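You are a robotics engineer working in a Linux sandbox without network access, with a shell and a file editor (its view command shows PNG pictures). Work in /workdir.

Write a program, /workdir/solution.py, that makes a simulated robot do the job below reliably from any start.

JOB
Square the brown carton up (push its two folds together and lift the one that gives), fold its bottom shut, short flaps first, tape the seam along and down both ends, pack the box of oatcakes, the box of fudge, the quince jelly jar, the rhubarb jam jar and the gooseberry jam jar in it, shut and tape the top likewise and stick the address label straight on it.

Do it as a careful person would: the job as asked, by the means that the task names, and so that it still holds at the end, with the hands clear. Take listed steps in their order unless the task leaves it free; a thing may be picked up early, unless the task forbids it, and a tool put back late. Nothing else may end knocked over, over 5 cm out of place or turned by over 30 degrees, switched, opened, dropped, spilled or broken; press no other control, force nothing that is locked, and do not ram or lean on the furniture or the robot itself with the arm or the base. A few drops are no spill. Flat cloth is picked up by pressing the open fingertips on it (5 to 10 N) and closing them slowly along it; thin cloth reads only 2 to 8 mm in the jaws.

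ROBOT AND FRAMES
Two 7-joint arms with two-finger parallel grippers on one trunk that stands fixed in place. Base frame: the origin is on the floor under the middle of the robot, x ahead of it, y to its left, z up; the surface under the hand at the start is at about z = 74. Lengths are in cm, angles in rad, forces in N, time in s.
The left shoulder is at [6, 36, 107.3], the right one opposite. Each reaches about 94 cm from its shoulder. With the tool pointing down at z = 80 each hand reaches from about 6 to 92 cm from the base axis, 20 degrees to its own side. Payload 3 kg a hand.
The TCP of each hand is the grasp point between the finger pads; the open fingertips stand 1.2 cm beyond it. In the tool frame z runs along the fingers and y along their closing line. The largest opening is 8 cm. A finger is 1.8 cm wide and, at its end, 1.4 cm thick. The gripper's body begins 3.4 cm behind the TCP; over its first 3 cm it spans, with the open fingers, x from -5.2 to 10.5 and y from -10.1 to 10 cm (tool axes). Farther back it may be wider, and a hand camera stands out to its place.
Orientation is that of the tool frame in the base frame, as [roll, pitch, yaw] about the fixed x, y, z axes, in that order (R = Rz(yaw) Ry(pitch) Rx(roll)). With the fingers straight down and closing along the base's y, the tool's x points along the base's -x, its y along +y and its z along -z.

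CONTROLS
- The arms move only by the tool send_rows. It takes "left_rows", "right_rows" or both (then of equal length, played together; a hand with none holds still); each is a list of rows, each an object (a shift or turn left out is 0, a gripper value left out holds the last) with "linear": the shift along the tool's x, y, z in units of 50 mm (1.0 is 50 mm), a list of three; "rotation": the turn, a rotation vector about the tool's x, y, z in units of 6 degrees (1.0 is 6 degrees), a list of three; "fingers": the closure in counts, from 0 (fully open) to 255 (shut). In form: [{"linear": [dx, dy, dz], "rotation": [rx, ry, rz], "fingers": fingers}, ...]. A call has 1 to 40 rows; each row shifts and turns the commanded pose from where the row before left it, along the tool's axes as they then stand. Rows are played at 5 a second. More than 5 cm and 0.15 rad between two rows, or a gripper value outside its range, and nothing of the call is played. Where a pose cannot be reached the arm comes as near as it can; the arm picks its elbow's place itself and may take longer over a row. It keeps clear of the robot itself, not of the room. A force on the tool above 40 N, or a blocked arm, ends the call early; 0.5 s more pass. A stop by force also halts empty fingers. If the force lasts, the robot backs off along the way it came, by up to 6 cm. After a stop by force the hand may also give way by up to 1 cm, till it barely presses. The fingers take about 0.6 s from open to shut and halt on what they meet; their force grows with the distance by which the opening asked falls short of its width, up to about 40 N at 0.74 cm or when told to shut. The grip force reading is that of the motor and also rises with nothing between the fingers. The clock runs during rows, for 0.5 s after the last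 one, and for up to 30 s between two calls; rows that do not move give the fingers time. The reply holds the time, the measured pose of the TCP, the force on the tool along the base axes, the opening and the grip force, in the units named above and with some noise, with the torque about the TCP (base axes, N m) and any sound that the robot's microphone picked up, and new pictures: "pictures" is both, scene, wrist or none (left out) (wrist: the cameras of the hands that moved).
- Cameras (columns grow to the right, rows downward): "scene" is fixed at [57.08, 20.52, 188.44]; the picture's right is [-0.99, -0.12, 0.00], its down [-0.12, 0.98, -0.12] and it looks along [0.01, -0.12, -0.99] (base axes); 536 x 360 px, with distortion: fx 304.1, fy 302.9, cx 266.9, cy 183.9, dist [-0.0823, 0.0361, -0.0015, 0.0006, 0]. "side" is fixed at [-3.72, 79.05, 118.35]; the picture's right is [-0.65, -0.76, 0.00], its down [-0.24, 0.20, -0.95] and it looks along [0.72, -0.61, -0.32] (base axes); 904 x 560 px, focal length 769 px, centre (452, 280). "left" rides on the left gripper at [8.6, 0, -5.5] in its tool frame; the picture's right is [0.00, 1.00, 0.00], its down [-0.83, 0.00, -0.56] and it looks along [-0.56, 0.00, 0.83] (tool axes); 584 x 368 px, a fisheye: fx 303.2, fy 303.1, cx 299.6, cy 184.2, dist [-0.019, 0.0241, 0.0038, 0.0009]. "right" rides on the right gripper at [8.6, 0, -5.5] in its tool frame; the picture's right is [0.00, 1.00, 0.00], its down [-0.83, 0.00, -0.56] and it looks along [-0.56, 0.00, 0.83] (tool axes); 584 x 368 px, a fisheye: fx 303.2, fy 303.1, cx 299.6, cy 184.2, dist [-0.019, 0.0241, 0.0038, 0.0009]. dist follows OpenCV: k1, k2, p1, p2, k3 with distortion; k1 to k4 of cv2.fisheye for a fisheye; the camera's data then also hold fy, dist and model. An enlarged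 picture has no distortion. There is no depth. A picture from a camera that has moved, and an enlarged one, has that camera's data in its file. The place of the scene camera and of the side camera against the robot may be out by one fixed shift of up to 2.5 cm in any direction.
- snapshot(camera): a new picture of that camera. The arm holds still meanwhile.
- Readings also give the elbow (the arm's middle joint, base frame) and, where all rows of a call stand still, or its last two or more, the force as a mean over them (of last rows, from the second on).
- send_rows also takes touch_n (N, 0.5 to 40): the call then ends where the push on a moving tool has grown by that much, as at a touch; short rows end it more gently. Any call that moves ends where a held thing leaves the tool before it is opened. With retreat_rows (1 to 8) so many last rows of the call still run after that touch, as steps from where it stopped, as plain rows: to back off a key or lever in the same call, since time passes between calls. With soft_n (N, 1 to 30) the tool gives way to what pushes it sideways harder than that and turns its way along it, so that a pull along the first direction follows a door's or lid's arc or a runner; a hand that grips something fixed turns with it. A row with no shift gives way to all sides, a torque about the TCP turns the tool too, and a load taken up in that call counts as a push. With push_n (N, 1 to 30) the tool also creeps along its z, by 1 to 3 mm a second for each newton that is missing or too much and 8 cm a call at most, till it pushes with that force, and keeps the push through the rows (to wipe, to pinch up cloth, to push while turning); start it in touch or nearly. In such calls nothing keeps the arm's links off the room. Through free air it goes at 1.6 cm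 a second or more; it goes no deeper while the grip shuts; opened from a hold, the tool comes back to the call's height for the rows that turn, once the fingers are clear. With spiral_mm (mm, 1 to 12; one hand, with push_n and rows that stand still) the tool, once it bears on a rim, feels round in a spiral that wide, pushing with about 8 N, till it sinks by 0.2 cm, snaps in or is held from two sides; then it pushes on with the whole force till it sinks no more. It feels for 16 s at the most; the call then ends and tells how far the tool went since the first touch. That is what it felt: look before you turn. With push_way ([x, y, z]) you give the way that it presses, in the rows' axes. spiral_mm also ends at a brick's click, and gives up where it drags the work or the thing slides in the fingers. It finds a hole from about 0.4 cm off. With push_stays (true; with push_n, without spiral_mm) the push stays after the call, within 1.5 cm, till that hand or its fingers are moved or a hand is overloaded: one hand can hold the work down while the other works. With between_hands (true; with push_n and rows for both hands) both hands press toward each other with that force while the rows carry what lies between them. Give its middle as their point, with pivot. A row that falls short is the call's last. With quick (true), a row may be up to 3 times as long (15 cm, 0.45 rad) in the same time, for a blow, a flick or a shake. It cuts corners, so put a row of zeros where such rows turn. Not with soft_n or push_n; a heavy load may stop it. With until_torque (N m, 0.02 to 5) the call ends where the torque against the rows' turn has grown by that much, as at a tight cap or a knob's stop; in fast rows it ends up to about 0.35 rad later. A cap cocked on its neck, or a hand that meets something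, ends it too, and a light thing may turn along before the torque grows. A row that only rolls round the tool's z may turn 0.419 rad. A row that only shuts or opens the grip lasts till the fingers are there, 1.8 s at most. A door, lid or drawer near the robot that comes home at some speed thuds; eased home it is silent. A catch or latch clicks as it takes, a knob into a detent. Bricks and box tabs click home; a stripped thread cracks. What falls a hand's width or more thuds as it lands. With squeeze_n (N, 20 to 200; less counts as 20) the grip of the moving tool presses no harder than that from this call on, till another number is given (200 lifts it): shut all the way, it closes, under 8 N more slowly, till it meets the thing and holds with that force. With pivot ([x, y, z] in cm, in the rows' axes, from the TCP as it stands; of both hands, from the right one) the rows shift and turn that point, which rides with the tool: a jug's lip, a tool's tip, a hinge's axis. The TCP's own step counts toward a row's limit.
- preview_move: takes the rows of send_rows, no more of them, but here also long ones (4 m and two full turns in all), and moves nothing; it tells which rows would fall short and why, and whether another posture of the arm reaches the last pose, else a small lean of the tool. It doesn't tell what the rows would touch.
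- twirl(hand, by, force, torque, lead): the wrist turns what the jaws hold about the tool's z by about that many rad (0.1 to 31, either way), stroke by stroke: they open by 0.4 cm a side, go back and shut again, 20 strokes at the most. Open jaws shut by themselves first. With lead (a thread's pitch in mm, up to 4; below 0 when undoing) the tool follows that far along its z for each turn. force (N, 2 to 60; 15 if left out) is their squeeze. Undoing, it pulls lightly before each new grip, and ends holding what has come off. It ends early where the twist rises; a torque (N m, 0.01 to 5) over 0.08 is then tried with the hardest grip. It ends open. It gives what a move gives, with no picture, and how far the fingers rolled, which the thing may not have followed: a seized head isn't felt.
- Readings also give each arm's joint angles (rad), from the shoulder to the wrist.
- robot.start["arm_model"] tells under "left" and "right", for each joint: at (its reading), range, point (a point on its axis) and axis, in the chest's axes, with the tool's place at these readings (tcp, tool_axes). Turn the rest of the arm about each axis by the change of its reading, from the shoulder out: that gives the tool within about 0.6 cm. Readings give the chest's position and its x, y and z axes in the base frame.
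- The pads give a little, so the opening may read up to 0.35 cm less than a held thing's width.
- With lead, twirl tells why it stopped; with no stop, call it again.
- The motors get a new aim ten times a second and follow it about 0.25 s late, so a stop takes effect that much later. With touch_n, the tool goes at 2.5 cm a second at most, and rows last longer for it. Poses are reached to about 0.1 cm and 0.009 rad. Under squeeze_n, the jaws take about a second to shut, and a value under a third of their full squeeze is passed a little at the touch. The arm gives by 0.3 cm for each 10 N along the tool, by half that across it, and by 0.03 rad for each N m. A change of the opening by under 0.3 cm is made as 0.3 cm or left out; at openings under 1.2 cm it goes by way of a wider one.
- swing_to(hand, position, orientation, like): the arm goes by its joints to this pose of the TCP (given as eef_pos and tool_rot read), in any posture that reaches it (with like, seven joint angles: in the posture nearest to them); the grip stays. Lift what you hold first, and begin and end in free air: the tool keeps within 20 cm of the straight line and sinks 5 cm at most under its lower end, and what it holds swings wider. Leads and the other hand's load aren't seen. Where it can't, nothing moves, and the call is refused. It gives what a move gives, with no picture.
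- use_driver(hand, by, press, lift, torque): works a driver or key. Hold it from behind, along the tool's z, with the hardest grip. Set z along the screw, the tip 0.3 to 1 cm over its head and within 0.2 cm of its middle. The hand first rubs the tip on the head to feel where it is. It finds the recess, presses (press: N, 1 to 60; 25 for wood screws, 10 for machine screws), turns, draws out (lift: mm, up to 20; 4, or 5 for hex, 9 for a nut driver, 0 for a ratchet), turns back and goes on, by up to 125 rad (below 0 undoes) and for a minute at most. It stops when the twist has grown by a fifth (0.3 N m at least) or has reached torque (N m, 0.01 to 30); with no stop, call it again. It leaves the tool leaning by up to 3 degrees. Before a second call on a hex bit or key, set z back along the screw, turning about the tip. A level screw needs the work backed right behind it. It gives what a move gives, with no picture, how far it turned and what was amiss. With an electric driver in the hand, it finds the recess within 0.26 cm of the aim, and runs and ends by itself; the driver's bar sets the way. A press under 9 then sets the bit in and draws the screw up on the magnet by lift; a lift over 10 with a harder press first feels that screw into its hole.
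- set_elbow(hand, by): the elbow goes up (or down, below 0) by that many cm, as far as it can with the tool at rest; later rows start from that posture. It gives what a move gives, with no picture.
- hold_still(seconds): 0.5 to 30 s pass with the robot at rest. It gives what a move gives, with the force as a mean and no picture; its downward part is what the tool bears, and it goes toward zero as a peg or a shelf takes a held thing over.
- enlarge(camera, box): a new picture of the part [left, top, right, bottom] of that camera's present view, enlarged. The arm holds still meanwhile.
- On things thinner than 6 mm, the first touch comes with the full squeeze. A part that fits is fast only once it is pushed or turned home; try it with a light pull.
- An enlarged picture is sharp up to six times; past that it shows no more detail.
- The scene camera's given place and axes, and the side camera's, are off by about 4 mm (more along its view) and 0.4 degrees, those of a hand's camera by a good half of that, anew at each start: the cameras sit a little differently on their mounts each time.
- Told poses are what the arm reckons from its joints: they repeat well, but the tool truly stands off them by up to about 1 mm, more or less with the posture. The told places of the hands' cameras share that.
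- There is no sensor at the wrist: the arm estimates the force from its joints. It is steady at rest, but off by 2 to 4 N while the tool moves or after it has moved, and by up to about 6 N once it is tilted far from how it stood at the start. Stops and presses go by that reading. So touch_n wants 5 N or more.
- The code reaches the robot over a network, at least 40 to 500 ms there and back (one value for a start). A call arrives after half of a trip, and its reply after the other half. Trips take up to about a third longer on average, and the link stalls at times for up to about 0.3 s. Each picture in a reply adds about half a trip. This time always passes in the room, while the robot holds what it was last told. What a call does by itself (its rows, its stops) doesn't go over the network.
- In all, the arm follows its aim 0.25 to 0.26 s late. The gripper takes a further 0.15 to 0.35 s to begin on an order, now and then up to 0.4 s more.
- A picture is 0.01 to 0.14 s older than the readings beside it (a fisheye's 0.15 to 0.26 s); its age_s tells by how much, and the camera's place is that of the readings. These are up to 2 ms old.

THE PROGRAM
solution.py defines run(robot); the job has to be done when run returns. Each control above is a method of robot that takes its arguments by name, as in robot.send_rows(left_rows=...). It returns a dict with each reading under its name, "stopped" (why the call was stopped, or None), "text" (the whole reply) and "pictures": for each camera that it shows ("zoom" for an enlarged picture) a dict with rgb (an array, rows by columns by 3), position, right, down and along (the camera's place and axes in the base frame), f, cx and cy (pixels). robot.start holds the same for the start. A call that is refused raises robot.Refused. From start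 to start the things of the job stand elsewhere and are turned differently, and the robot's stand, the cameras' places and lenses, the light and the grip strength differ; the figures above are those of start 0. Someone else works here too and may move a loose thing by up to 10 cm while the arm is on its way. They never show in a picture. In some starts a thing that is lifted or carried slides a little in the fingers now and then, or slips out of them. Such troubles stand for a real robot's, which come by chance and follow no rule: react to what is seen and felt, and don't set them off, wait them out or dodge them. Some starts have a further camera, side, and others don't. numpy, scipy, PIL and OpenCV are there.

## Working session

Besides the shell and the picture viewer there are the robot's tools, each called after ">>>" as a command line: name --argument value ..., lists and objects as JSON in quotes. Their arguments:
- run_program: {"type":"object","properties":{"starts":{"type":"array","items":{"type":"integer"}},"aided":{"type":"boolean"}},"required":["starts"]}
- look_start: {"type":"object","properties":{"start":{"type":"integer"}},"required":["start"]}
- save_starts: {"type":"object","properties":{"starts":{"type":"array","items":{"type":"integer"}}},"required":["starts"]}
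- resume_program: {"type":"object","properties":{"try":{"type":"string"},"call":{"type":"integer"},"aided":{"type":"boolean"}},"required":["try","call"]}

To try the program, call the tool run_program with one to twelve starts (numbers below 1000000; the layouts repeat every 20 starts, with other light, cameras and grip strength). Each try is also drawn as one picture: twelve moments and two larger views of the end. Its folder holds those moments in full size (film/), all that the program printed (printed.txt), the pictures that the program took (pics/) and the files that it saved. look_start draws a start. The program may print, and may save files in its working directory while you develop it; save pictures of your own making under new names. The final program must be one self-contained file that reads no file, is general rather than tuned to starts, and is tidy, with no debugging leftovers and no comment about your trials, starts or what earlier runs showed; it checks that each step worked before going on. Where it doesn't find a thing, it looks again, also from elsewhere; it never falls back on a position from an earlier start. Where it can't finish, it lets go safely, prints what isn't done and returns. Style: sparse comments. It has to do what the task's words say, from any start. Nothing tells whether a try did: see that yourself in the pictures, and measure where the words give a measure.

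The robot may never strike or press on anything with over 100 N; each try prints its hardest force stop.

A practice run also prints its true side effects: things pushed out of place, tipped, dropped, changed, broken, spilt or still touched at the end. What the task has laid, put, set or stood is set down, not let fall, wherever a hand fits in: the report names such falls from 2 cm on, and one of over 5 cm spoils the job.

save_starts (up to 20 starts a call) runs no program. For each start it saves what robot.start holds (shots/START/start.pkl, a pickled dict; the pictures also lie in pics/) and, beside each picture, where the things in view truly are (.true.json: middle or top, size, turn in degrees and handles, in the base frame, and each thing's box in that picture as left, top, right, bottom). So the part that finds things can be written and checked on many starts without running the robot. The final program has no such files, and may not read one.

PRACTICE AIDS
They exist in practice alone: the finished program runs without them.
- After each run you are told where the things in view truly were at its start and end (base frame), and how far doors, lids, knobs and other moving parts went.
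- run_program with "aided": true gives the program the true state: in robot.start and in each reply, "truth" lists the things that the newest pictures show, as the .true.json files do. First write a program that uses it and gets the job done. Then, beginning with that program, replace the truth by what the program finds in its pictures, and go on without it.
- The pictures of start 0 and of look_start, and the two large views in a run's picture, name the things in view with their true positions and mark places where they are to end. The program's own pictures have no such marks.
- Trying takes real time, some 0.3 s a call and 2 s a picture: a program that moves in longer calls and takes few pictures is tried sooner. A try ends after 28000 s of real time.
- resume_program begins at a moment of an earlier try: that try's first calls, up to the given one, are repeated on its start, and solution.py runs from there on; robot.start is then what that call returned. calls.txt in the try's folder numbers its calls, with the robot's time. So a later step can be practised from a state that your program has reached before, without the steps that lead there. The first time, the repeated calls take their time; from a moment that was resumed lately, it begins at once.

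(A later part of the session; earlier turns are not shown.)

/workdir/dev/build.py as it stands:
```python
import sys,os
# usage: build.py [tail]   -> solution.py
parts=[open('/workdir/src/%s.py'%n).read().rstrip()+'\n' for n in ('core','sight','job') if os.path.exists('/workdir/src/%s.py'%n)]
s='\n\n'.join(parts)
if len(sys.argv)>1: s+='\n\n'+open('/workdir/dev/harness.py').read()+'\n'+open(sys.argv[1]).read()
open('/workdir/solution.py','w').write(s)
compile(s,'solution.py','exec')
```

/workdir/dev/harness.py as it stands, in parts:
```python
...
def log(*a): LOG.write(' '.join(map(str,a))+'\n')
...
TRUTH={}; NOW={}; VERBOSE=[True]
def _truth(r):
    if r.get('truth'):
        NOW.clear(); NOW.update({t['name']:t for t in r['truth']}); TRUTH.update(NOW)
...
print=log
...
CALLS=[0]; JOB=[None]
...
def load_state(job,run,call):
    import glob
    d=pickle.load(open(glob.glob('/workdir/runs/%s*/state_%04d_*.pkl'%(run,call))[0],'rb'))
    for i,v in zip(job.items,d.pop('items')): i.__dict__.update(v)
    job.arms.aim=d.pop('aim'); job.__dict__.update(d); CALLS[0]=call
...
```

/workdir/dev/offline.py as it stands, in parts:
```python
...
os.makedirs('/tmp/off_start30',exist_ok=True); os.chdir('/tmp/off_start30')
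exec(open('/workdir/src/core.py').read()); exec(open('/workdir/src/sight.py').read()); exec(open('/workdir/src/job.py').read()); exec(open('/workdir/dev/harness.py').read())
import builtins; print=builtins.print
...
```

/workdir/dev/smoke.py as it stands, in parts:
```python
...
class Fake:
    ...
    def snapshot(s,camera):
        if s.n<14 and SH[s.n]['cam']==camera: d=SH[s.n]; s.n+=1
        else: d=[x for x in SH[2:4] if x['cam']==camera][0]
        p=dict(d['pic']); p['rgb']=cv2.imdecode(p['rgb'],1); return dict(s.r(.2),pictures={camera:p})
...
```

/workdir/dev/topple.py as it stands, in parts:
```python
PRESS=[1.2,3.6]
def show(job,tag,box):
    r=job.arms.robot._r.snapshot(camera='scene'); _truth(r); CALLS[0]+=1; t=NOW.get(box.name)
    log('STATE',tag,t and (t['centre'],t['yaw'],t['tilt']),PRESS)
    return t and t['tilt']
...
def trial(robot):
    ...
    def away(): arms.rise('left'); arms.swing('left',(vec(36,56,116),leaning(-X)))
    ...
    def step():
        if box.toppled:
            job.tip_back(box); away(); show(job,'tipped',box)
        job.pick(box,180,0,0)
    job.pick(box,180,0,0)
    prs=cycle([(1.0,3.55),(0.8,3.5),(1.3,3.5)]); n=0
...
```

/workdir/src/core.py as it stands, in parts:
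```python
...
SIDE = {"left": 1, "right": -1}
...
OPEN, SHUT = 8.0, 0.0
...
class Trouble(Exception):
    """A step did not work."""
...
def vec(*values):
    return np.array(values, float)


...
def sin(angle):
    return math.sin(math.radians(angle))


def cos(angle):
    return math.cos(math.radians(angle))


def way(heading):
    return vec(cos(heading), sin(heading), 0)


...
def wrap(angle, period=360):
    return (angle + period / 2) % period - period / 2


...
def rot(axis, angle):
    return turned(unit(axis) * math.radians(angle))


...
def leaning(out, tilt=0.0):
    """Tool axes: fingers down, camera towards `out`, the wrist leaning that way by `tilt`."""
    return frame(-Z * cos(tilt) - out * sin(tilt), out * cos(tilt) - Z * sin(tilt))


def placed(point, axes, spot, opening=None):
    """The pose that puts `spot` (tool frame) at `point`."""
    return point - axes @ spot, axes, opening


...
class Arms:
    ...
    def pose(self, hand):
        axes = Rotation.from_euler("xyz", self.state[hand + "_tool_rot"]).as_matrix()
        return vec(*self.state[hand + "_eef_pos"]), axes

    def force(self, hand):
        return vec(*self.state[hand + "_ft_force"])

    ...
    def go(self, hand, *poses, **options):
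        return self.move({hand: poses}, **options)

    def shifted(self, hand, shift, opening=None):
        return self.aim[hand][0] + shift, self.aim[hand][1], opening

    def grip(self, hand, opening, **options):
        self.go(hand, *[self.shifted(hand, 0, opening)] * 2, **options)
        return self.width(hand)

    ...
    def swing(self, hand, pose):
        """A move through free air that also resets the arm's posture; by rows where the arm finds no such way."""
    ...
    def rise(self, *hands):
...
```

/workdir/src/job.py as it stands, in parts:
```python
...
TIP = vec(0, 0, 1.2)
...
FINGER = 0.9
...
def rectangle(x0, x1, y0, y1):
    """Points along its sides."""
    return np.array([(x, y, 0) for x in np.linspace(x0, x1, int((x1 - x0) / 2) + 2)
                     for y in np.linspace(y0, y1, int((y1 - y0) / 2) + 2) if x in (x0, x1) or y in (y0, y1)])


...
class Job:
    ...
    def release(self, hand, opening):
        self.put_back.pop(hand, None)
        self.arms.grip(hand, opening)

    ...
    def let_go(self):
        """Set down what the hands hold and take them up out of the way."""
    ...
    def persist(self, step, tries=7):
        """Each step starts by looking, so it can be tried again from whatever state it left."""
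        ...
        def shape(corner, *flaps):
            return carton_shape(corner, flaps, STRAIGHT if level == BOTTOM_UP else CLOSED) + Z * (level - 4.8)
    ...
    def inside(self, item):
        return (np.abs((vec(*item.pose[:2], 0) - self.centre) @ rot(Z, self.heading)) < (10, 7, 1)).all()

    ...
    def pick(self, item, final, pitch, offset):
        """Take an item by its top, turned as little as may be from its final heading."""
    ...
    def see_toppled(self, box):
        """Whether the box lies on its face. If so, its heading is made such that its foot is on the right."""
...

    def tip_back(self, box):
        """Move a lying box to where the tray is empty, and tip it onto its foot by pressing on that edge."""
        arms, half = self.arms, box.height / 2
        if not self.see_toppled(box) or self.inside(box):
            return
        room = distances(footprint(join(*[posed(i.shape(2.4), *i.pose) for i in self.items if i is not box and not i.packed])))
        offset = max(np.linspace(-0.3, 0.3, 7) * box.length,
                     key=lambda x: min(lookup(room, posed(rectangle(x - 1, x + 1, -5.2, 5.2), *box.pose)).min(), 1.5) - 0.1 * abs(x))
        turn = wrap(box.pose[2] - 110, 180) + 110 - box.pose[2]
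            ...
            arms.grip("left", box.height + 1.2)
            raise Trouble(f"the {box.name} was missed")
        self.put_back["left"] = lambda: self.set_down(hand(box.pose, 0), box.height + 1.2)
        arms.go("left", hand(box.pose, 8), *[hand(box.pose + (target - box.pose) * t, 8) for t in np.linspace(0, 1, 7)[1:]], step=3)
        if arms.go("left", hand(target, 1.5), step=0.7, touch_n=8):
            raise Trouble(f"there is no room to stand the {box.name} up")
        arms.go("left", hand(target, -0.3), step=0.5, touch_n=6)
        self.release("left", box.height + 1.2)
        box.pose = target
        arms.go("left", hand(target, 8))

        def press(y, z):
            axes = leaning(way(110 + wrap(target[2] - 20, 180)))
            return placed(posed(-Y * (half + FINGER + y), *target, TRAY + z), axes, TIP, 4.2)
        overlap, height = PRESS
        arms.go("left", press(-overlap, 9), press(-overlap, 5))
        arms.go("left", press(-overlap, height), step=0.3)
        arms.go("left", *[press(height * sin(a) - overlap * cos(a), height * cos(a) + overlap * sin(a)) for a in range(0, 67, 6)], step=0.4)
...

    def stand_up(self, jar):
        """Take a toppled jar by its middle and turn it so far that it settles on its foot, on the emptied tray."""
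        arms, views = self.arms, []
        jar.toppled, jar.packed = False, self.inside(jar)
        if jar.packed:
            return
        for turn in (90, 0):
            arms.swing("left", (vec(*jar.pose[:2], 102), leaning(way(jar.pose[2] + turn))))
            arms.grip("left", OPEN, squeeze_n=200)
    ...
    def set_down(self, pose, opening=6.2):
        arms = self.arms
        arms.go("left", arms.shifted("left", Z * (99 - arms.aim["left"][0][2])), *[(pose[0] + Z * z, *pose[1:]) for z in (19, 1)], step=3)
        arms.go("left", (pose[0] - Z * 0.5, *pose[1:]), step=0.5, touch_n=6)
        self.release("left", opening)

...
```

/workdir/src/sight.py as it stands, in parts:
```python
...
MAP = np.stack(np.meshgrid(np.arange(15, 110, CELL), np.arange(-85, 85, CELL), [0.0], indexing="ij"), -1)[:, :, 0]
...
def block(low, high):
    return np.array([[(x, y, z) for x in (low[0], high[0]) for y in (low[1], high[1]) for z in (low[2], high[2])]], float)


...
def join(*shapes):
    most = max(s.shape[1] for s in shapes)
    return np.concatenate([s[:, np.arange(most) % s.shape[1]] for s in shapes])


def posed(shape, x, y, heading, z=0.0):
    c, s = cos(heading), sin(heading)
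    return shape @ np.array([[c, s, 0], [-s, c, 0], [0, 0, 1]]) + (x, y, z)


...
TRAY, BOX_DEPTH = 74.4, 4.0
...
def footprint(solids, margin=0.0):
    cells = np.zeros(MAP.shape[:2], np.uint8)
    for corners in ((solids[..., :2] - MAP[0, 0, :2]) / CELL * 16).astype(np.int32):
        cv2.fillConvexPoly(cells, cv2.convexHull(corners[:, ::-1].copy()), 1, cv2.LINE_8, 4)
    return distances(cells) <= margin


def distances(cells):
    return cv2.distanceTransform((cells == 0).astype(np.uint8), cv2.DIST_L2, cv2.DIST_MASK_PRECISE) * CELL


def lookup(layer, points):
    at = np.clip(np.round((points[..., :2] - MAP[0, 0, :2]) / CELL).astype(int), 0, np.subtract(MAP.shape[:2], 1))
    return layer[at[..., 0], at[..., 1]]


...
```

>>> run_program --starts '[18,1,2]' --aided true

```text
start 18: the program ran to its end; ended at 425 s after 258 calls; force stops 0; side effects: parcel oatcakes was dropped, not set down; picture: runs/093_start18/film.png
truly, at the start (base frame, cm): brown carton middle [64.6, -1.6, 74.2], turned -81.0 degrees; box of oatcakes middle [70.1, 37.8, 77.4], turned -35.0 degrees; brown carton inside top [60.4, -2.3, 81.3], turned -81.0 degrees; box of fudge middle [70.9, 26.6, 77.1], turned -35.0 degrees; quince jelly jar middle [57.0, 23.2, 77.5], turned -35.0 degrees; rhubarb jam jar middle [64.9, 18.9, 77.5], turned -35.0 degrees; gooseberry jam jar middle [62.1, 30.6, 77.5], turned -35.0 degrees; address label middle [63.0, -56.2, 81.5], turned -74.0 degrees; brown carton back bottom flap middle [58.6, -16.8, 75.1], turned to 0.0 degrees (shut 90.0, open 0.0); brown carton front bottom flap middle [56.3, -3.0, 74.2], turned to 0.0 degrees (shut 90.0, open 0.0); brown carton left bottom flap middle [56.2, 0.0, 74.8], turned to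 0.0 degrees (shut 90.0, open 0.0); brown carton right bottom flap middle [59.5, -19.7, 74.4], turned to -0.0 degrees (shut 90.0, open 0.0); brown carton back wall middle [66.9, -15.4, 75.1], turned to 178.0 degrees (shut 90.0, open 0.0); brown carton left wall middle [64.1, 1.3, 74.8], turned to 2.0 degrees (shut 90.0, open 0.0); brown carton right wall middle [67.4, -18.4, 74.4], turned to 2.0 degrees (shut 90.0, open 0.0); preserves tray middle [66.1, 28.5, 74.5], turned -35.0 degrees
truly, at the end (base frame, cm): brown carton middle [64.6, -1.7, 74.5], turned -81.0 degrees; box of oatcakes middle [70.1, 36.1, 76.4], turned 177.0 degrees; brown carton inside top [60.4, -2.6, 81.7], turned -81.0 degrees; box of fudge middle [66.6, -13.6, 77.9], turned 0.0 degrees; quince jelly jar middle [57.1, 23.3, 77.5], turned -35.0 degrees; rhubarb jam jar middle [65.1, 19.0, 77.5], turned -35.0 degrees; gooseberry jam jar middle [62.2, 30.7, 77.5], turned -35.0 degrees; address label middle [63.0, -56.2, 81.5], turned -74.0 degrees; preserves tray middle [66.2, 28.6, 74.5], turned -35.0 degrees; brown carton left top flap middle [72.0, 2.6, 75.3], turned to 0.0 degrees (shut 90.0, open 0.0); brown carton left wall middle [64.1, 1.3, 75.3], turned to 2.0 degrees (shut 90.0, open 0.0); brown carton front top flap middle [72.8, -0.3, 74.5], turned to 0.0 degrees (shut 90.0, open 0.0); brown carton left bottom flap middle [56.2, 0.0, 75.3], turned to 0.0 degrees (shut 90.0, open 0.0); brown carton back bottom flap middle [58.6, -16.9, 74.9], turned to 0.0 degrees (shut 90.0, open 0.0); brown carton right bottom flap middle [59.5, -19.7, 74.2], turned to 0.0 degrees (shut 90.0, open 0.0); brown carton front bottom flap middle [56.3, -3.0, 74.5], turned to 0.0 degrees (shut 90.0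, open 0.0)
truly, parts that move: brown carton back bottom flap turns from 90 (shut) to 0 (open) degrees: 0 at the start, 0 to 0 on the way, 0 at the end; brown carton front bottom flap turns from 90 (shut) to 0 (open) degrees: 0 at the start, 0 to 0 on the way, 0 at the end; brown carton left bottom flap turns from 90 (shut) to 0 (open) degrees: 0 at the start, 0 to 0 on the way, 0 at the end; brown carton right bottom flap turns from 90 (shut) to 0 (open) degrees: -0 at the start, -0 to -0 on the way, 0 at the end; brown carton back wall turns from 90 (shut) to 0 (open) degrees: 178 at the start, 178 to 178 on the way, 178 at the end; brown carton left wall turns from 90 (shut) to 0 (open) degrees: 2 at the start, 2 to 2 on the way, 2 at the end; brown carton right wall turns from 90 (shut) to 0 (open) degrees: 2 at the start, 2 to 2 on the way, 2 at the end; brown carton left top flap turns from 90 (shut) to 0 (open) degrees: 0 at the start, 0 to 0 on the way, 0 at the end

start 1: the program ran to its end; ended at 173 s after 86 calls; force stops 0; side effects: parcel fudge was dropped, not set down; picture: runs/093_start1/film.png
truly, at the start (base frame, cm): brown carton middle [45.9, 12.6, 74.2], turned -91.0 degrees; box of oatcakes middle [54.0, 37.0, 77.4], turned -143.0 degrees; brown carton inside top [41.7, 12.7, 81.3], turned -91.0 degrees; box of fudge middle [43.1, 39.8, 77.1], turned -143.0 degrees; quince jelly jar middle [44.2, 54.1, 77.5], turned -143.0 degrees; rhubarb jam jar middle [37.6, 47.9, 77.5], turned -143.0 degrees; gooseberry jam jar middle [49.6, 46.9, 77.5], turned -143.0 degrees; address label middle [49.3, -38.8, 81.5], turned -99.0 degrees; carton leaflet middle [75.7, 7.0, 87.3], turned -91.0 degrees; brown carton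 back top flap middle [53.9, -1.6, 75.1], turned to 0.0 degrees (shut 90.0, open 0.0); preserves tray middle [46.3, 43.8, 74.5], turned -143.0 degrees; brown carton front top flap middle [54.2, 12.4, 74.2], turned to 0.0 degrees (shut 90.0, open 0.0); brown carton back wall middle [45.5, -1.4, 75.1], turned to 178.0 degrees (shut 90.0, open 0.0); brown carton left top flap middle [53.9, 15.4, 74.8], turned to 0.0 degrees (shut 90.0, open 0.0); brown carton left bottom flap middle [38.0, 15.8, 74.8], turned to 0.0 degrees (shut 90.0, open 0.0); brown carton left wall middle [45.9, 15.6, 74.8], turned to 2.0 degrees (shut 90.0, open 0.0)
truly, at the end (base frame, cm): brown carton middle [45.9, 12.6, 74.5], turned -91.0 degrees; box of oatcakes middle [45.3, 0.5, 78.2], turned -90.0 degrees; brown carton inside top [41.7, 12.5, 81.6], turned -91.0 degrees; box of fudge middle [52.0, 38.1, 77.1], turned 132.0 degrees; quince jelly jar middle [44.2, 54.1, 77.5], turned -143.0 degrees; rhubarb jam jar middle [37.6, 47.9, 77.5], turned -143.0 degrees; gooseberry jam jar middle [49.6, 46.9, 77.5], turned -143.0 degrees; address label middle [49.3, -38.8, 81.5], turned -99.0 degrees; preserves tray middle [46.3, 43.8, 74.5], turned -143.0 degrees; red tape gun middle [47.5, -24.3, 76.9], turned 0.0 degrees; label feeder middle [51.9, -39.2, 77.7], turned -99.0 degrees; brown carton left top flap middle [53.9, 15.4, 75.2], turned to 0.0 degrees (shut 90.0, open 0.0); brown carton left wall middle [45.9, 15.6, 75.2], turned to 2.0 degrees (shut 90.0, open 0.0); brown carton left bottom flap middle [38.0, 15.8, 75.2], turned to 0.0 degrees (shut 90.0, open 0.0); brown carton front top flap middle [54.3, 12.4, 74.5], turned to 0.0 degrees (shut 90.0, open 0.0); brown carton front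 bottom flap middle [37.5, 12.8, 74.5], turned to 0.0 degrees (shut 90.0, open 0.0)
truly, parts that move: brown carton back top flap turns from 90 (shut) to 0 (open) degrees: 0 at the start, 0 to 0 on the way, 0 at the end; brown carton front top flap turns from 90 (shut) to 0 (open) degrees: 0 at the start, 0 to 0 on the way, 0 at the end; brown carton back wall turns from 90 (shut) to 0 (open) degrees: 178 at the start, 178 to 178 on the way, 178 at the end; brown carton left top flap turns from 90 (shut) to 0 (open) degrees: 0 at the start, 0 to 0 on the way, 0 at the end; brown carton left bottom flap turns from 90 (shut) to 0 (open) degrees: 0 at the start, 0 to 0 on the way, 0 at the end; brown carton left wall turns from 90 (shut) to 0 (open) degrees: 2 at the start, 2 to 2 on the way, 2 at the end; brown carton front bottom flap turns from 90 (shut) to 0 (open) degrees: 0 at the start, 0 to 0 on the way, 0 at the end; brown carton back bottom flap turns from 90 (shut) to 0 (open) degrees: 0 at the start, 0 to 0 on the way, 0 at the end

start 2: the program ran to its end; ended at 122 s after 60 calls; force stops 0; side effects: none; picture: runs/093_start2/film.png
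truly, at the start (base frame, cm): brown carton middle [50.9, 13.8, 74.2], turned -86.0 degrees; box of oatcakes middle [46.9, 48.2, 77.4], turned 68.0 degrees; brown carton inside top [46.7, 13.5, 81.3], turned -86.0 degrees; box of fudge middle [57.7, 51.3, 77.1], turned 68.0 degrees; quince jelly jar middle [64.0, 38.5, 77.5], turned 68.0 degrees; rhubarb jam jar middle [66.5, 47.2, 77.5], turned 68.0 degrees; gooseberry jam jar middle [55.7, 41.9, 77.5], turned 68.0 degrees; address label middle [53.1, -40.1, 81.5], turned -107.0 degrees; brown carton back wall middle [51.7, -0.2, 75.1], turned to 178.0 degrees (shut 90.0, open 0.0); brown carton back bottom flap middle [43.4, -0.7, 75.1], turned to 0.0 degrees (shut 90.0, open 0.0); brown carton right wall middle [51.9, -3.2, 74.4], turned to 2.0 degrees (shut 90.0, open 0.0); brown carton right bottom flap middle [43.9, -3.7, 74.4], turned to -0.0 degrees (shut 90.0, open 0.0); brown carton back top flap middle [60.1, 0.3, 75.1], turned to 0.0 degrees (shut 90.0, open 0.0); brown carton front bottom flap middle [42.5, 13.3, 74.2], turned to 0.0 degrees (shut 90.0, open 0.0); brown carton right top flap middle [59.9, -2.7, 74.4], turned to -0.0 degrees (shut 90.0, open 0.0); brown carton left wall middle [50.7, 16.8, 74.8], turned to 2.0 degrees (shut 90.0, open 0.0)
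truly, at the end (base frame, cm): box of oatcakes middle [47.1, 47.6, 77.4], turned -109.0 degrees; brown carton inside top [46.7, 13.3, 81.7], turned -86.0 degrees; box of fudge middle [51.8, 1.7, 77.9], turned 0.0 degrees; quince jelly jar middle [64.0, 38.5, 77.5], turned 68.0 degrees; rhubarb jam jar middle [66.5, 47.2, 77.5], turned 68.0 degrees; gooseberry jam jar middle [55.7, 41.9, 77.5], turned 68.0 degrees; address label middle [53.1, -40.1, 81.5], turned -107.0 degrees; preserves tray middle [56.9, 46.3, 74.5], turned 68.0 degrees; label feeder middle [55.6, -40.9, 77.7], turned -107.0 degrees; red tape gun middle [55.6, -24.9, 76.9], turned 1.0 degrees; brown carton left wall middle [50.7, 16.8, 75.3], turned to 2.0 degrees (shut 90.0, open 0.0); brown carton left bottom flap middle [42.7, 16.3, 75.3], turned to 0.0 degrees (shut 90.0, open 0.0); brown carton left top flap middle [58.7, 17.2, 75.3], turned to 0.0 degrees (shut 90.0, open 0.0)
truly, parts that move: brown carton back wall turns from 90 (shut) to 0 (open) degrees: 178 at the start, 178 to 178 on the way, 178 at the end; brown carton back bottom flap turns from 90 (shut) to 0 (open) degrees: 0 at the start, 0 to 0 on the way, 0 at the end; brown carton right wall turns from 90 (shut) to 0 (open) degrees: 2 at the start, 2 to 2 on the way, 2 at the end; brown carton right bottom flap turns from 90 (shut) to 0 (open) degrees: -0 at the start, -0 to -0 on the way, 0 at the end; brown carton back top flap turns from 90 (shut) to 0 (open) degrees: 0 at the start, 0 to 0 on the way, 0 at the end; brown carton front bottom flap turns from 90 (shut) to 0 (open) degrees: 0 at the start, 0 to 0 on the way, 0 at the end; brown carton right top flap turns from 90 (shut) to 0 (open) degrees: -0 at the start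, -0 to -0 on the way, 0 at the end; brown carton left wall turns from 90 (shut) to 0 (open) degrees: 2 at the start, 2 to 2 on the way, 2 at the end
```

```bash
cd /workdir && cp backup/solution_088.py solution.py; for s in 18 1 2; do echo "--- $s"; grep -E "^STATE|^TOPPLED|^Trying|GAVEUP|^drop|FAILED|passed its|REFUSED" runs/093_start$s/log.txt | grep -vE "^drop.*\] [0-9]$" | cut -c1-130; done
```

```text
--- 18
drop 3 [67.5, 33.7, 76.4] 90
TOPPLED True [ 67.69  33.62 147.48] true [67.5, 33.7, 76.4] -34.0 90
Trying again: the box of oatcakes has toppled.
TOPPLED True [ 67.86  33.88 145.72] true [67.5, 33.7, 76.4] -34.0 90
STATE tipped ([70.5, 36.1, 76.8], 179.0, 87) [1.0, 3.55]
TOPPLED True [70.67 35.44 -3.27] true [70.5, 35.4, 76.4] 177.0 90
GAVEUP the box of oatcakes has toppled
TOPPLED True [70.64 35.41 -3.06] true [70.5, 35.4, 76.4] 177.0 90
STATE tipped ([70.1, 36.6, 76.8], -179.0, 87) [0.6, 3.4]
TOPPLED True [70.24 36.6   0.01] true [70.1, 36.6, 76.8] -179.0 87
GAVEUP the box of oatcakes has toppled
TOPPLED True [70.27 36.48 -0.33] true [70.1, 36.6, 76.8] -179.0 87
STATE tipped ([70.3, 35.8, 76.4], -178.0, 90) [1.6, 3.4]
TOPPLED True [70.44 35.84  2.  ] true [70.3, 35.8, 76.4] -178.0 90
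GAVEUP the box of oatcakes has toppled
TOPPLED True [70.46 35.81  2.65] true [70.3, 35.8, 76.4] -178.0 90
STATE tipped ([70.1, 36.6, 76.8], 179.0, 86) [1.1, 3.2]
TOPPLED True [70.24 36.14 -1.98] true [70.1, 36.1, 76.4] 177.0 90
GAVEUP the box of oatcakes has toppled
--- 1
FAILED Astray('a hand did not get where it was sent') [('go', 211), ('move', 207)]
--- 2
FAILED Astray('a hand did not get where it was sent') [('go', 211), ('move', 207)]
```

```bash
cd /workdir && grep -E "tip_back" runs/093_start18/log.txt | grep -v RETRY | sed -n 1,12p | cut -c1-120; grep -E "tip_back" runs/093_start18/log.txt | grep -v RETRY | tail -5 | cut -c1-120;  tail -3 runs/093_start1/log.txt | cut -c1-150; tail -3 runs/093_start2/log.txt | cut -c1-150; ls runs/093_start18/pics | tail -12; python3 - <<'E'
import cv2,numpy as np,glob
f=sorted(glob.glob('/workdir/runs/093_start18/pics/*_left.png'))[-2:]
cv2.imwrite('/tmp/m.png',np.hstack([cv2.imread(x) for x in f]))
E
```

```text
#106 tip_back:1671 t=165 L[ 69.5  32.8 100. ] F[-3 -1  0] w8.01
#107 tip_back:1672 t=167 L[69.5 32.8 83.1] F[-1  0  0] w7.20
#108 tip_back:1673 t=170 L[69.5 32.8 78.2] F[-1  1  0] w7.20
#109 tip_back:1673 t=172 L[69.5 32.8 78.2] F[-1  1  0] w5.93
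#110 tip_back:1677 t=178 L[68.5 35.  86.1] F[-2  1 -2] w5.93
#111 tip_back:1678 t=181 L[68.5 35.  79.6] F[-1 -1  0] w5.93
#112 tip_back:1680 t=182 L[68.5 35.  78.2] F[-2  0  0] w5.93 stopped in row 4 (left hand): the force on the tool changed
#114 tip_back:1683 t=185 L[68.4 35.1 86. ] F[-2  1  0] w7.23
#115 tip_back:1689 t=188 L[70.5 32.1 80.6] F[-2  1  0] w4.24
#116 tip_back:1690 t=190 L[70.5 32.1 79.6] F[-6  0 11] w4.26
#117 tip_back:1691 t=193 L[70.5 28.2 78. ] F[-2  0  0] w4.24
#118 tip_back:1692 t=195 L[70.4 26.1 79.1] F[-1  0  0] w4.24
#231 tip_back:1689 t=383 L[70.4 32.2 80.7] F[-2  1 -1] w4.24
#232 tip_back:1690 t=385 L[70.4 32.2 79.6] F[-5  2 14] w4.29
#233 tip_back:1691 t=388 L[70.4 28.7 78. ] F[-1 -1  0] w4.24
#234 tip_back:1692 t=390 L[70.4 26.1 79.2] F[-2  1 -1] w4.24
#235 tip_back:1693 t=391 L[70.2 26.2 95.6] F[-2  1 -1] w4.24
#84 release:782 t=170 L[51.8 38.  80. ] F[ 0 -1  1] w6.25 q3=-1.3
#85 let_go:806 t=171 L[51.8 38.  85. ] F[ 1 -1  1] w6.25 q3=-1.5
#86 rise:255 t=173 L[ 51.7  38.  106. ] F[0 0 0] w6.25 q3=-1.9
#58 release:782 t=119 L[47.2 47.7 80.2] F[0 0 0] w6.19 q3=1.8
#59 let_go:806 t=120 L[47.1 47.8 85.2] F[ 0  0 -1] w6.19 q3=1.7
#60 rise:255 t=122 L[ 47.   47.8 106. ] F[ 0  2 -1] w6.19 q3=1.1
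276_scene.json
276_scene.png
279_left.json
279_left.png
281_left.json
281_left.png
284_left.json
284_left.png
293_left.json
293_left.png
296_left.json
296_left.png
```

View /tmp/m.png

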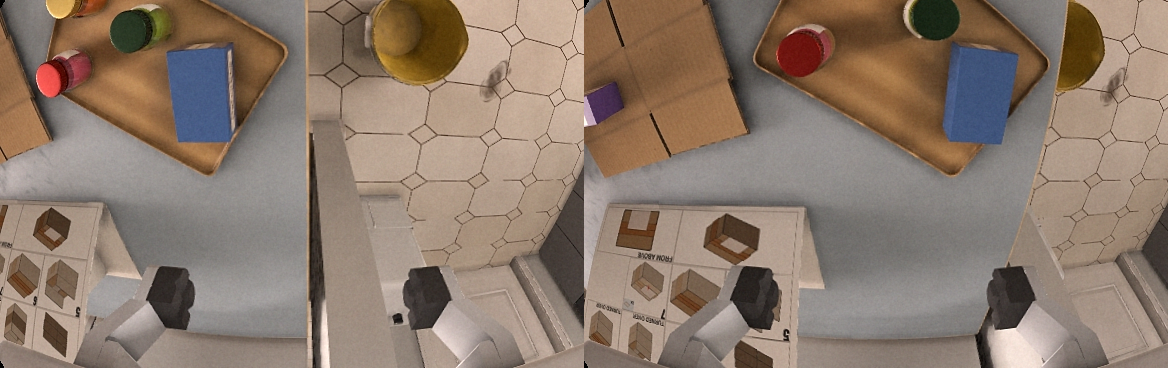

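```bash
cd /workdir && grep -nE "^#9[0-9] |^#10[0-6] |^drop 3" runs/093_start18/log.txt | cut -c1-100; sed -n 88,100p runs/093_start18/calls.txt | cut -c1-100; ls runs/093_start18/*.pkl | grep state
```

```text
70:drop 3 [67.5, 33.7, 76.4] 90
75:#90 pick:1626 t=148 L[66.2 35.4 81.8] F[-3  0  4] w6.19 stopped in row 3 (left hand): the force o
76:#91 pick:1629 t=149
77:#92 pick:1630 t=151 L[ 66.2  35.3 101.6] F[-1  0  0] w6.19
78:#93 see_toppled:1639 t=152 L[ 71.8  43.7 101.1] F[-1  1  0] w6.19 | [64.6, -1.7, 74.5] -81.0/2
79:#94 see_toppled:1640 t=153 L[ 71.8  43.7 101. ] F[-1  0  0] w8.01
80:#96 see_toppled:1639 t=155 L[ 60.6  27.  101. ] F[-1  0  0] w8.01 | [64.6, -1.7, 74.5] -81.0/2 lw
81:#97 see_toppled:1640 t=156
85:#99 let_go:806 t=158 L[ 60.6  27.1 106.1] F[-1  0  0] w8.01
86:#100 see_toppled:1639 t=159 L[ 73.   42.1 101. ] F[-2  0  0] w8.01 | [64.6, -1.7, 74.5] -81.0/2
87:#101 see_toppled:1640 t=160
88:#103 see_toppled:1639 t=162 L[ 62.3  25.2 101. ] F[-2  1  1] w8.01 | [64.6, -1.7, 74.5] -81.0/2 l
89:#104 see_toppled:1640 t=163
91:#106 tip_back:1671 t=165 L[ 69.5  32.8 100. ] F[-3 -1  0] w8.01
88 145.5 s snapshot
89 146.7 s send_rows
90 148.2 s send_rows
91 149.2 s send_rows
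92 150.9 s send_rows
93 152.2 s swing_to
94 153.4 s send_rows
95 153.4 s snapshot
96 155.0 s swing_to
97 156.0 s send_rows
98 156.0 s snapshot
99 157.8 s send_rows
100 159.3 s swing_to
runs/093_start18/state_0000_0.pkl
runs/093_start18/state_0008_1.pkl
runs/093_start18/state_0016_end.pkl
```

```bash
cd /workdir && python3 - <<'E'
s=open('src/job.py').read()
a=s.index("\n        def press(y, z):\n            axes = leaning(way(110"); b=s.index("    def stand_up(self, jar):")
s=s[:a]+"""        self.tip(box)

    def tip(self, box):
        pass

"""+s[b:]
open('src/job.py','w').write(s)
E
cat > dev/tip.py <<'E'
def st(job,box):
    _truth(job.arms.robot._r.snapshot(camera='left')); CALLS[0]+=1; t=TRUTH[box.name]; return vec(*t['centre']),t['tilt']
def trial(robot):
    job=JOB[0]=Job(robot); load_state(job,'093_start18',16); arms=job.arms; arms.aim={h:arms.pose(h) for h in SIDE}; CALLS[0]=99
    box,other=job.items[:2]; other.packed=True; box.pose=vec(67.5,33.7,146); VERBOSE[0]=False
    def tip(self,box):
        kind,d,h=V; half=box.height/2; out=way(box.pose[2]-90); target=box.pose
        def press(y,z):
            if kind=='side': return placed(posed(-Y*(half+FINGER+y),*target,TRAY+z),leaning(way(110+wrap(target[2]-20,180))),TIP,4.2)
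            axes=leaning(way(110+wrap(target[2]-110,180))); s=np.sign(axes[:,1]@out)
            if kind=='roll': axes=rot(np.cross(Z,out),15)@axes
            return placed(posed(-Y*(half+y),*target,TRAY+z),axes,TIP+Y*4*s,8)
        arms.go('left',press(-d,9),press(-d,5)); c0,_=st(self,box); line=[]
        for a in range(0,73,9):
            arms.go('left',press(h*sin(a)-d*cos(a),h*cos(a)+d*sin(a)),step=0.3); f=arms.force('left'); c,t=st(self,box)
            line.append('%d:%d/%.1f/F%.0f'%(a,90-t,(c-c0)@out,f[2]))
        arms.go('left',press(4.5,4),step=.5); arms.go('left',press(4.5,20)); c,t=st(self,box); box.pose=vec(*c[:2],target[2])
        log('TIP',V,' '.join(line),'end',t); box.toppled=t>20
    Job.tip=tip
    for V in (('side',1.0,3.65),('pad',1.0,3.65),('roll',1.0,3.65),('pad',1.5,3.65)):
        box.toppled=True; job.tip_back(box)
        if not box.toppled: break
E
python3 dev/build.py dev/tip.py && echo built
```

```text
built
```

>>> resume_program --try "093_start18" --call 99 --aided true

```text
start 18: the program ran to its end; ended at 282 s after 114 calls; force stops 0; side effects: parcel oatcakes was dropped, not set down; picture: runs/094_start18/film.png
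truly, at the start (base frame, cm): brown carton middle [64.6, -1.6, 74.2], turned -81.0 degrees; box of oatcakes middle [70.1, 37.8, 77.4], turned -35.0 degrees; brown carton inside top [60.4, -2.3, 81.3], turned -81.0 degrees; box of fudge middle [70.9, 26.6, 77.1], turned -35.0 degrees; quince jelly jar middle [57.0, 23.2, 77.5], turned -35.0 degrees; rhubarb jam jar middle [64.9, 18.9, 77.5], turned -35.0 degrees; gooseberry jam jar middle [62.1, 30.6, 77.5], turned -35.0 degrees; address label middle [63.0, -56.2, 81.5], turned -74.0 degrees; brown carton back bottom flap middle [58.6, -16.8, 75.1], turned to 0.0 degrees (shut 90.0, open 0.0); brown carton front bottom flap middle [56.3, -3.0, 74.2], turned to 0.0 degrees (shut 90.0, open 0.0); brown carton left bottom flap middle [56.2, 0.0, 74.8], turned to 0.0 degrees (shut 90.0, open 0.0); brown carton right bottom flap middle [59.5, -19.7, 74.4], turned to -0.0 degrees (shut 90.0, open 0.0); brown carton back wall middle [66.9, -15.4, 75.1], turned to 178.0 degrees (shut 90.0, open 0.0); brown carton left wall middle [64.1, 1.3, 74.8], turned to 2.0 degrees (shut 90.0, open 0.0); brown carton right wall middle [67.4, -18.4, 74.4], turned to 2.0 degrees (shut 90.0, open 0.0); preserves tray middle [66.1, 28.5, 74.5], turned -35.0 degrees
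truly, at the end (base frame, cm): brown carton middle [64.6, -1.7, 74.5], turned -81.0 degrees; box of oatcakes middle [70.6, 31.4, 77.4], turned 180.0 degrees; brown carton inside top [60.4, -2.6, 81.7], turned -81.0 degrees; box of fudge middle [66.6, -13.6, 77.9], turned 0.0 degrees; quince jelly jar middle [57.0, 23.2, 77.5], turned -35.0 degrees; rhubarb jam jar middle [65.0, 18.9, 77.5], turned -35.0 degrees; gooseberry jam jar middle [62.1, 30.6, 77.5], turned -35.0 degrees; address label middle [63.0, -56.2, 81.5], turned -74.0 degrees; preserves tray middle [66.1, 28.5, 74.5], turned -35.0 degrees; brown carton left top flap middle [72.0, 2.6, 75.3], turned to 0.0 degrees (shut 90.0, open 0.0); brown carton left wall middle [64.1, 1.3, 75.3], turned to 2.0 degrees (shut 90.0, open 0.0); brown carton front top flap middle [72.8, -0.3, 74.5], turned to 0.0 degrees (shut 90.0, open 0.0); brown carton left bottom flap middle [56.2, 0.0, 75.3], turned to 0.0 degrees (shut 90.0, open 0.0); brown carton back bottom flap middle [58.6, -16.9, 74.9], turned to 0.0 degrees (shut 90.0, open 0.0); brown carton right bottom flap middle [59.5, -19.7, 74.2], turned to 0.0 degrees (shut 90.0, open 0.0); brown carton front bottom flap middle [56.3, -3.0, 74.5], turned to 0.0 degrees (shut 90.0, open 0.0)
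truly, parts that move: brown carton back bottom flap turns from 90 (shut) to 0 (open) degrees: 0 at the start, 0 to 0 on the way, 0 at the end; brown carton front bottom flap turns from 90 (shut) to 0 (open) degrees: 0 at the start, 0 to 0 on the way, 0 at the end; brown carton left bottom flap turns from 90 (shut) to 0 (open) degrees: 0 at the start, 0 to 0 on the way, 0 at the end; brown carton right bottom flap turns from 90 (shut) to 0 (open) degrees: -0 at the start, -0 to -0 on the way, 0 at the end; brown carton back wall turns from 90 (shut) to 0 (open) degrees: 178 at the start, 178 to 178 on the way, 178 at the end; brown carton left wall turns from 90 (shut) to 0 (open) degrees: 2 at the start, 2 to 2 on the way, 2 at the end; brown carton right wall turns from 90 (shut) to 0 (open) degrees: 2 at the start, 2 to 2 on the way, 2 at the end; brown carton left top flap turns from 90 (shut) to 0 (open) degrees: 0 at the start, 0 to 0 on the way, 0 at the end
```

```bash
cd /workdir && cp backup/solution_088.py solution.py; grep -vE "changed by as much" runs/094*/log.txt | cut -c1-230
```

```text
TIP ('side', 1.0, 3.65) 0:0/0.0/F6 9:3/0.4/F4 18:13/0.8/F8 27:22/1.2/F6 36:31/1.7/F8 45:41/2.2/F6 54:7/-0.5/F0 63:7/-0.5/F0 72:7/-0.5/F0 end 83
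TIP ('pad', 1.0, 3.65) 0:0/0.0/F4 9:0/0.1/F-1 18:0/0.1/F-1 27:0/0.1/F0 36:0/0.1/F1 45:0/0.1/F1 54:0/0.4/F-1 63:0/0.9/F0 72:0/1.3/F1 end 90
TIP ('roll', 1.0, 3.65) 0:0/0.0/F10 9:9/0.3/F7 18:17/0.7/F6 27:26/1.2/F5 36:35/1.7/F5 45:44/2.2/F4 54:61/2.7/F2 63:90/3.8/F1 72:90/3.8/F2 end 0
```

```bash
cd /workdir && python3 - <<'E'
s=open('src/job.py').read()
a=s.index("    def tip_back(self, box):"); b=s.index("    def stand_up(self, jar):")
s=s[:a]+'''    def make_room(self, box):
        """Move a lying box to where it can be tipped up on the tray."""
        arms, half = self.arms, box.height / 2
        others = [posed(i.shape(2.4), *i.pose) for i in self.items if i is not box and not i.packed]
        room = distances(footprint(join(*others, posed(block((-12, -16, 0), (12, 16, 0)), *self.centre[:2], self.heading))))
        offset = max(np.linspace(-0.3, 0.3, 7) * box.length,
                     key=lambda x: min(lookup(room, posed(rectangle(x - 1, x + 1, -5.2, 5.2), *box.pose)).min(), 1.5) - 0.1 * abs(x))
        turn = 110 + wrap(box.pose[2] - 110, 180) - box.pose[2]
        swept, fingers = rectangle(-box.length / 2, box.length / 2, -half - 3, half), rectangle(-1, 1, -half - 6, half + 4.5)
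        spots, plans = MAP[self.to_tray == 0][::3], []
        for heading in np.arange(20, 201, 10) - turn:
            under, beside = (spots[:, None] + posed(points, 0, 0, heading) for points in (swept, np.r_[swept, fingers]))
            merit = 3 * np.minimum(lookup(room, beside).min(1), 1) - lookup(self.to_tray, under).max(1)
            plans.append((merit.max(), *spots[merit.argmax(), :2], heading))
        target = vec(*max(plans)[1:])
        print("PLAN", max(plans), offset)

        def hand(pose, height, opening=None):
            return placed(posed(X * offset, *pose, TRAY + BOX_DEPTH - 1.5 + height), leaning(way(pose[2] + turn)), TIP, opening)
        arms.swing("left", hand(box.pose, 22))
        arms.go("left", hand(box.pose, 5, box.height + 1.2))
        if arms.go("left", hand(box.pose, 0), step=1.0, touch_n=8) or abs(arms.grip("left", SHUT, squeeze_n=20) - box.height) > 0.6:
            arms.grip("left", box.height + 1.2)
            raise Trouble(f"the {box.name} was missed")
        self.put_back["left"] = lambda: self.set_down(hand(box.pose, 0), box.height + 1.2)
        arms.go("left", *[hand(box.pose + (target - box.pose) * t, 8) for t in np.linspace(0, 1, 7)], step=3)
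        if arms.go("left", hand(target, 1.5), step=0.7, touch_n=8):
            raise Trouble(f"there is no room to stand the {box.name} up")
        arms.go("left", hand(target, -0.3), step=0.5, touch_n=6)
        self.release("left", box.height + 1.2)
        arms.go("left", hand(target, 8))
        box.pose = target + way(target[2] + turn) * 0

    def tip_back(self, box):
        """Tip a lying box onto its foot by drawing that edge down with the edge of a pad."""
        if not self.see_toppled(box) or self.inside(box):
            return
        self.make_room(box)
        lean, overlap, height = PRESS
        out, axes = way(box.pose[2] - 90), leaning(way(110 + wrap(box.pose[2] - 110, 180)))
        pad, axes = TIP + Y * math.copysign(OPEN / 2, axes[:, 1] @ out), rot(np.cross(Z, out), lean) @ axes
        edge = vec(*box.pose[:2], TRAY) + out * box.height / 2

        def press(angle, rise=0):
            return placed(edge + rot(np.cross(Z, out), angle) @ (Z * height - out * overlap) + Z * rise, axes, pad, OPEN)
        self.arms.go("left", press(0, 6), press(0, 1.2), squeeze_n=200)
        self.arms.go("left", *[press(angle) for angle in np.r_[0, 0:64:4]], press(80, 2.5), step=0.3)
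        self.arms.go("left", press(80, 20))
        box.pose, box.toppled = box.pose + out * (box.height / 2 + 1), False

'''+s[b:]
s=s.replace("        box.pose = target + way(target[2] + turn) * 0\n","        box.pose = target\n")
open('src/job.py','w').write(s)
s=open('dev/topple.py').read()
a=s.index("    job.pick(box,180,0,0)\n    prs=")
s=s[:a]+'''    for pr in [(15,1.0,3.6),(8,1.0,3.5),(8,1.3,3.5),(12,0.8,3.5)]:
        PRESS[:]=pr
        job.pick(box,180,0,0)
        arms.go('left',arms.shifted('left',Z*9),step=3)
        R=leaning(way(110+wrap(home[2]-110,180))); p=vec(*home[:2],TRAY+4.35+1.2); s=1 if (job.tray-p)@R[:,1]>0 else -1; out=R[:,1]*s
        arms.go('left',(p+Z*9,R,None),(p+Z*1,R,None)); arms.go('left',(p,R,None),step=.5)
        job.release('left',7.5); arms.go('left',(p+Z*5,R,8),squeeze_n=200)
        edge=vec(*p[:2],TRAY)+out*2; A=rot(np.cross(Z,out),15)@R
        def press(a,rise=0): return placed(edge+rot(np.cross(Z,out),a)@(Z*(box.height-.35)-out*1.0)+Z*rise,A,TIP+Y*4*s,8)
        arms.go('left',press(0,4),press(0,1.2)); arms.go('left',*[press(a) for a in np.r_[0,0:46:4]],step=.3); arms.go('left',press(48,20))
        box.pose=vec(*p[:2],home[2]); away(); show(job,'pushed',box)
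        try: job.persist(step,tries=2)
        except Trouble as e:
            log('GAVEUP',e); job.let_go(); PRESS[:]=(15,1.0,3.6); job.persist(step,tries=2)
        job.put_back['left'](); arms.rise('left')
'''
s=s.replace("PRESS=[1.2,3.6]","PRESS=[15,1.0,3.6]")
open('dev/topple.py','w').write(s)
E
python3 dev/build.py dev/topple.py && echo built
```

```text
built
```

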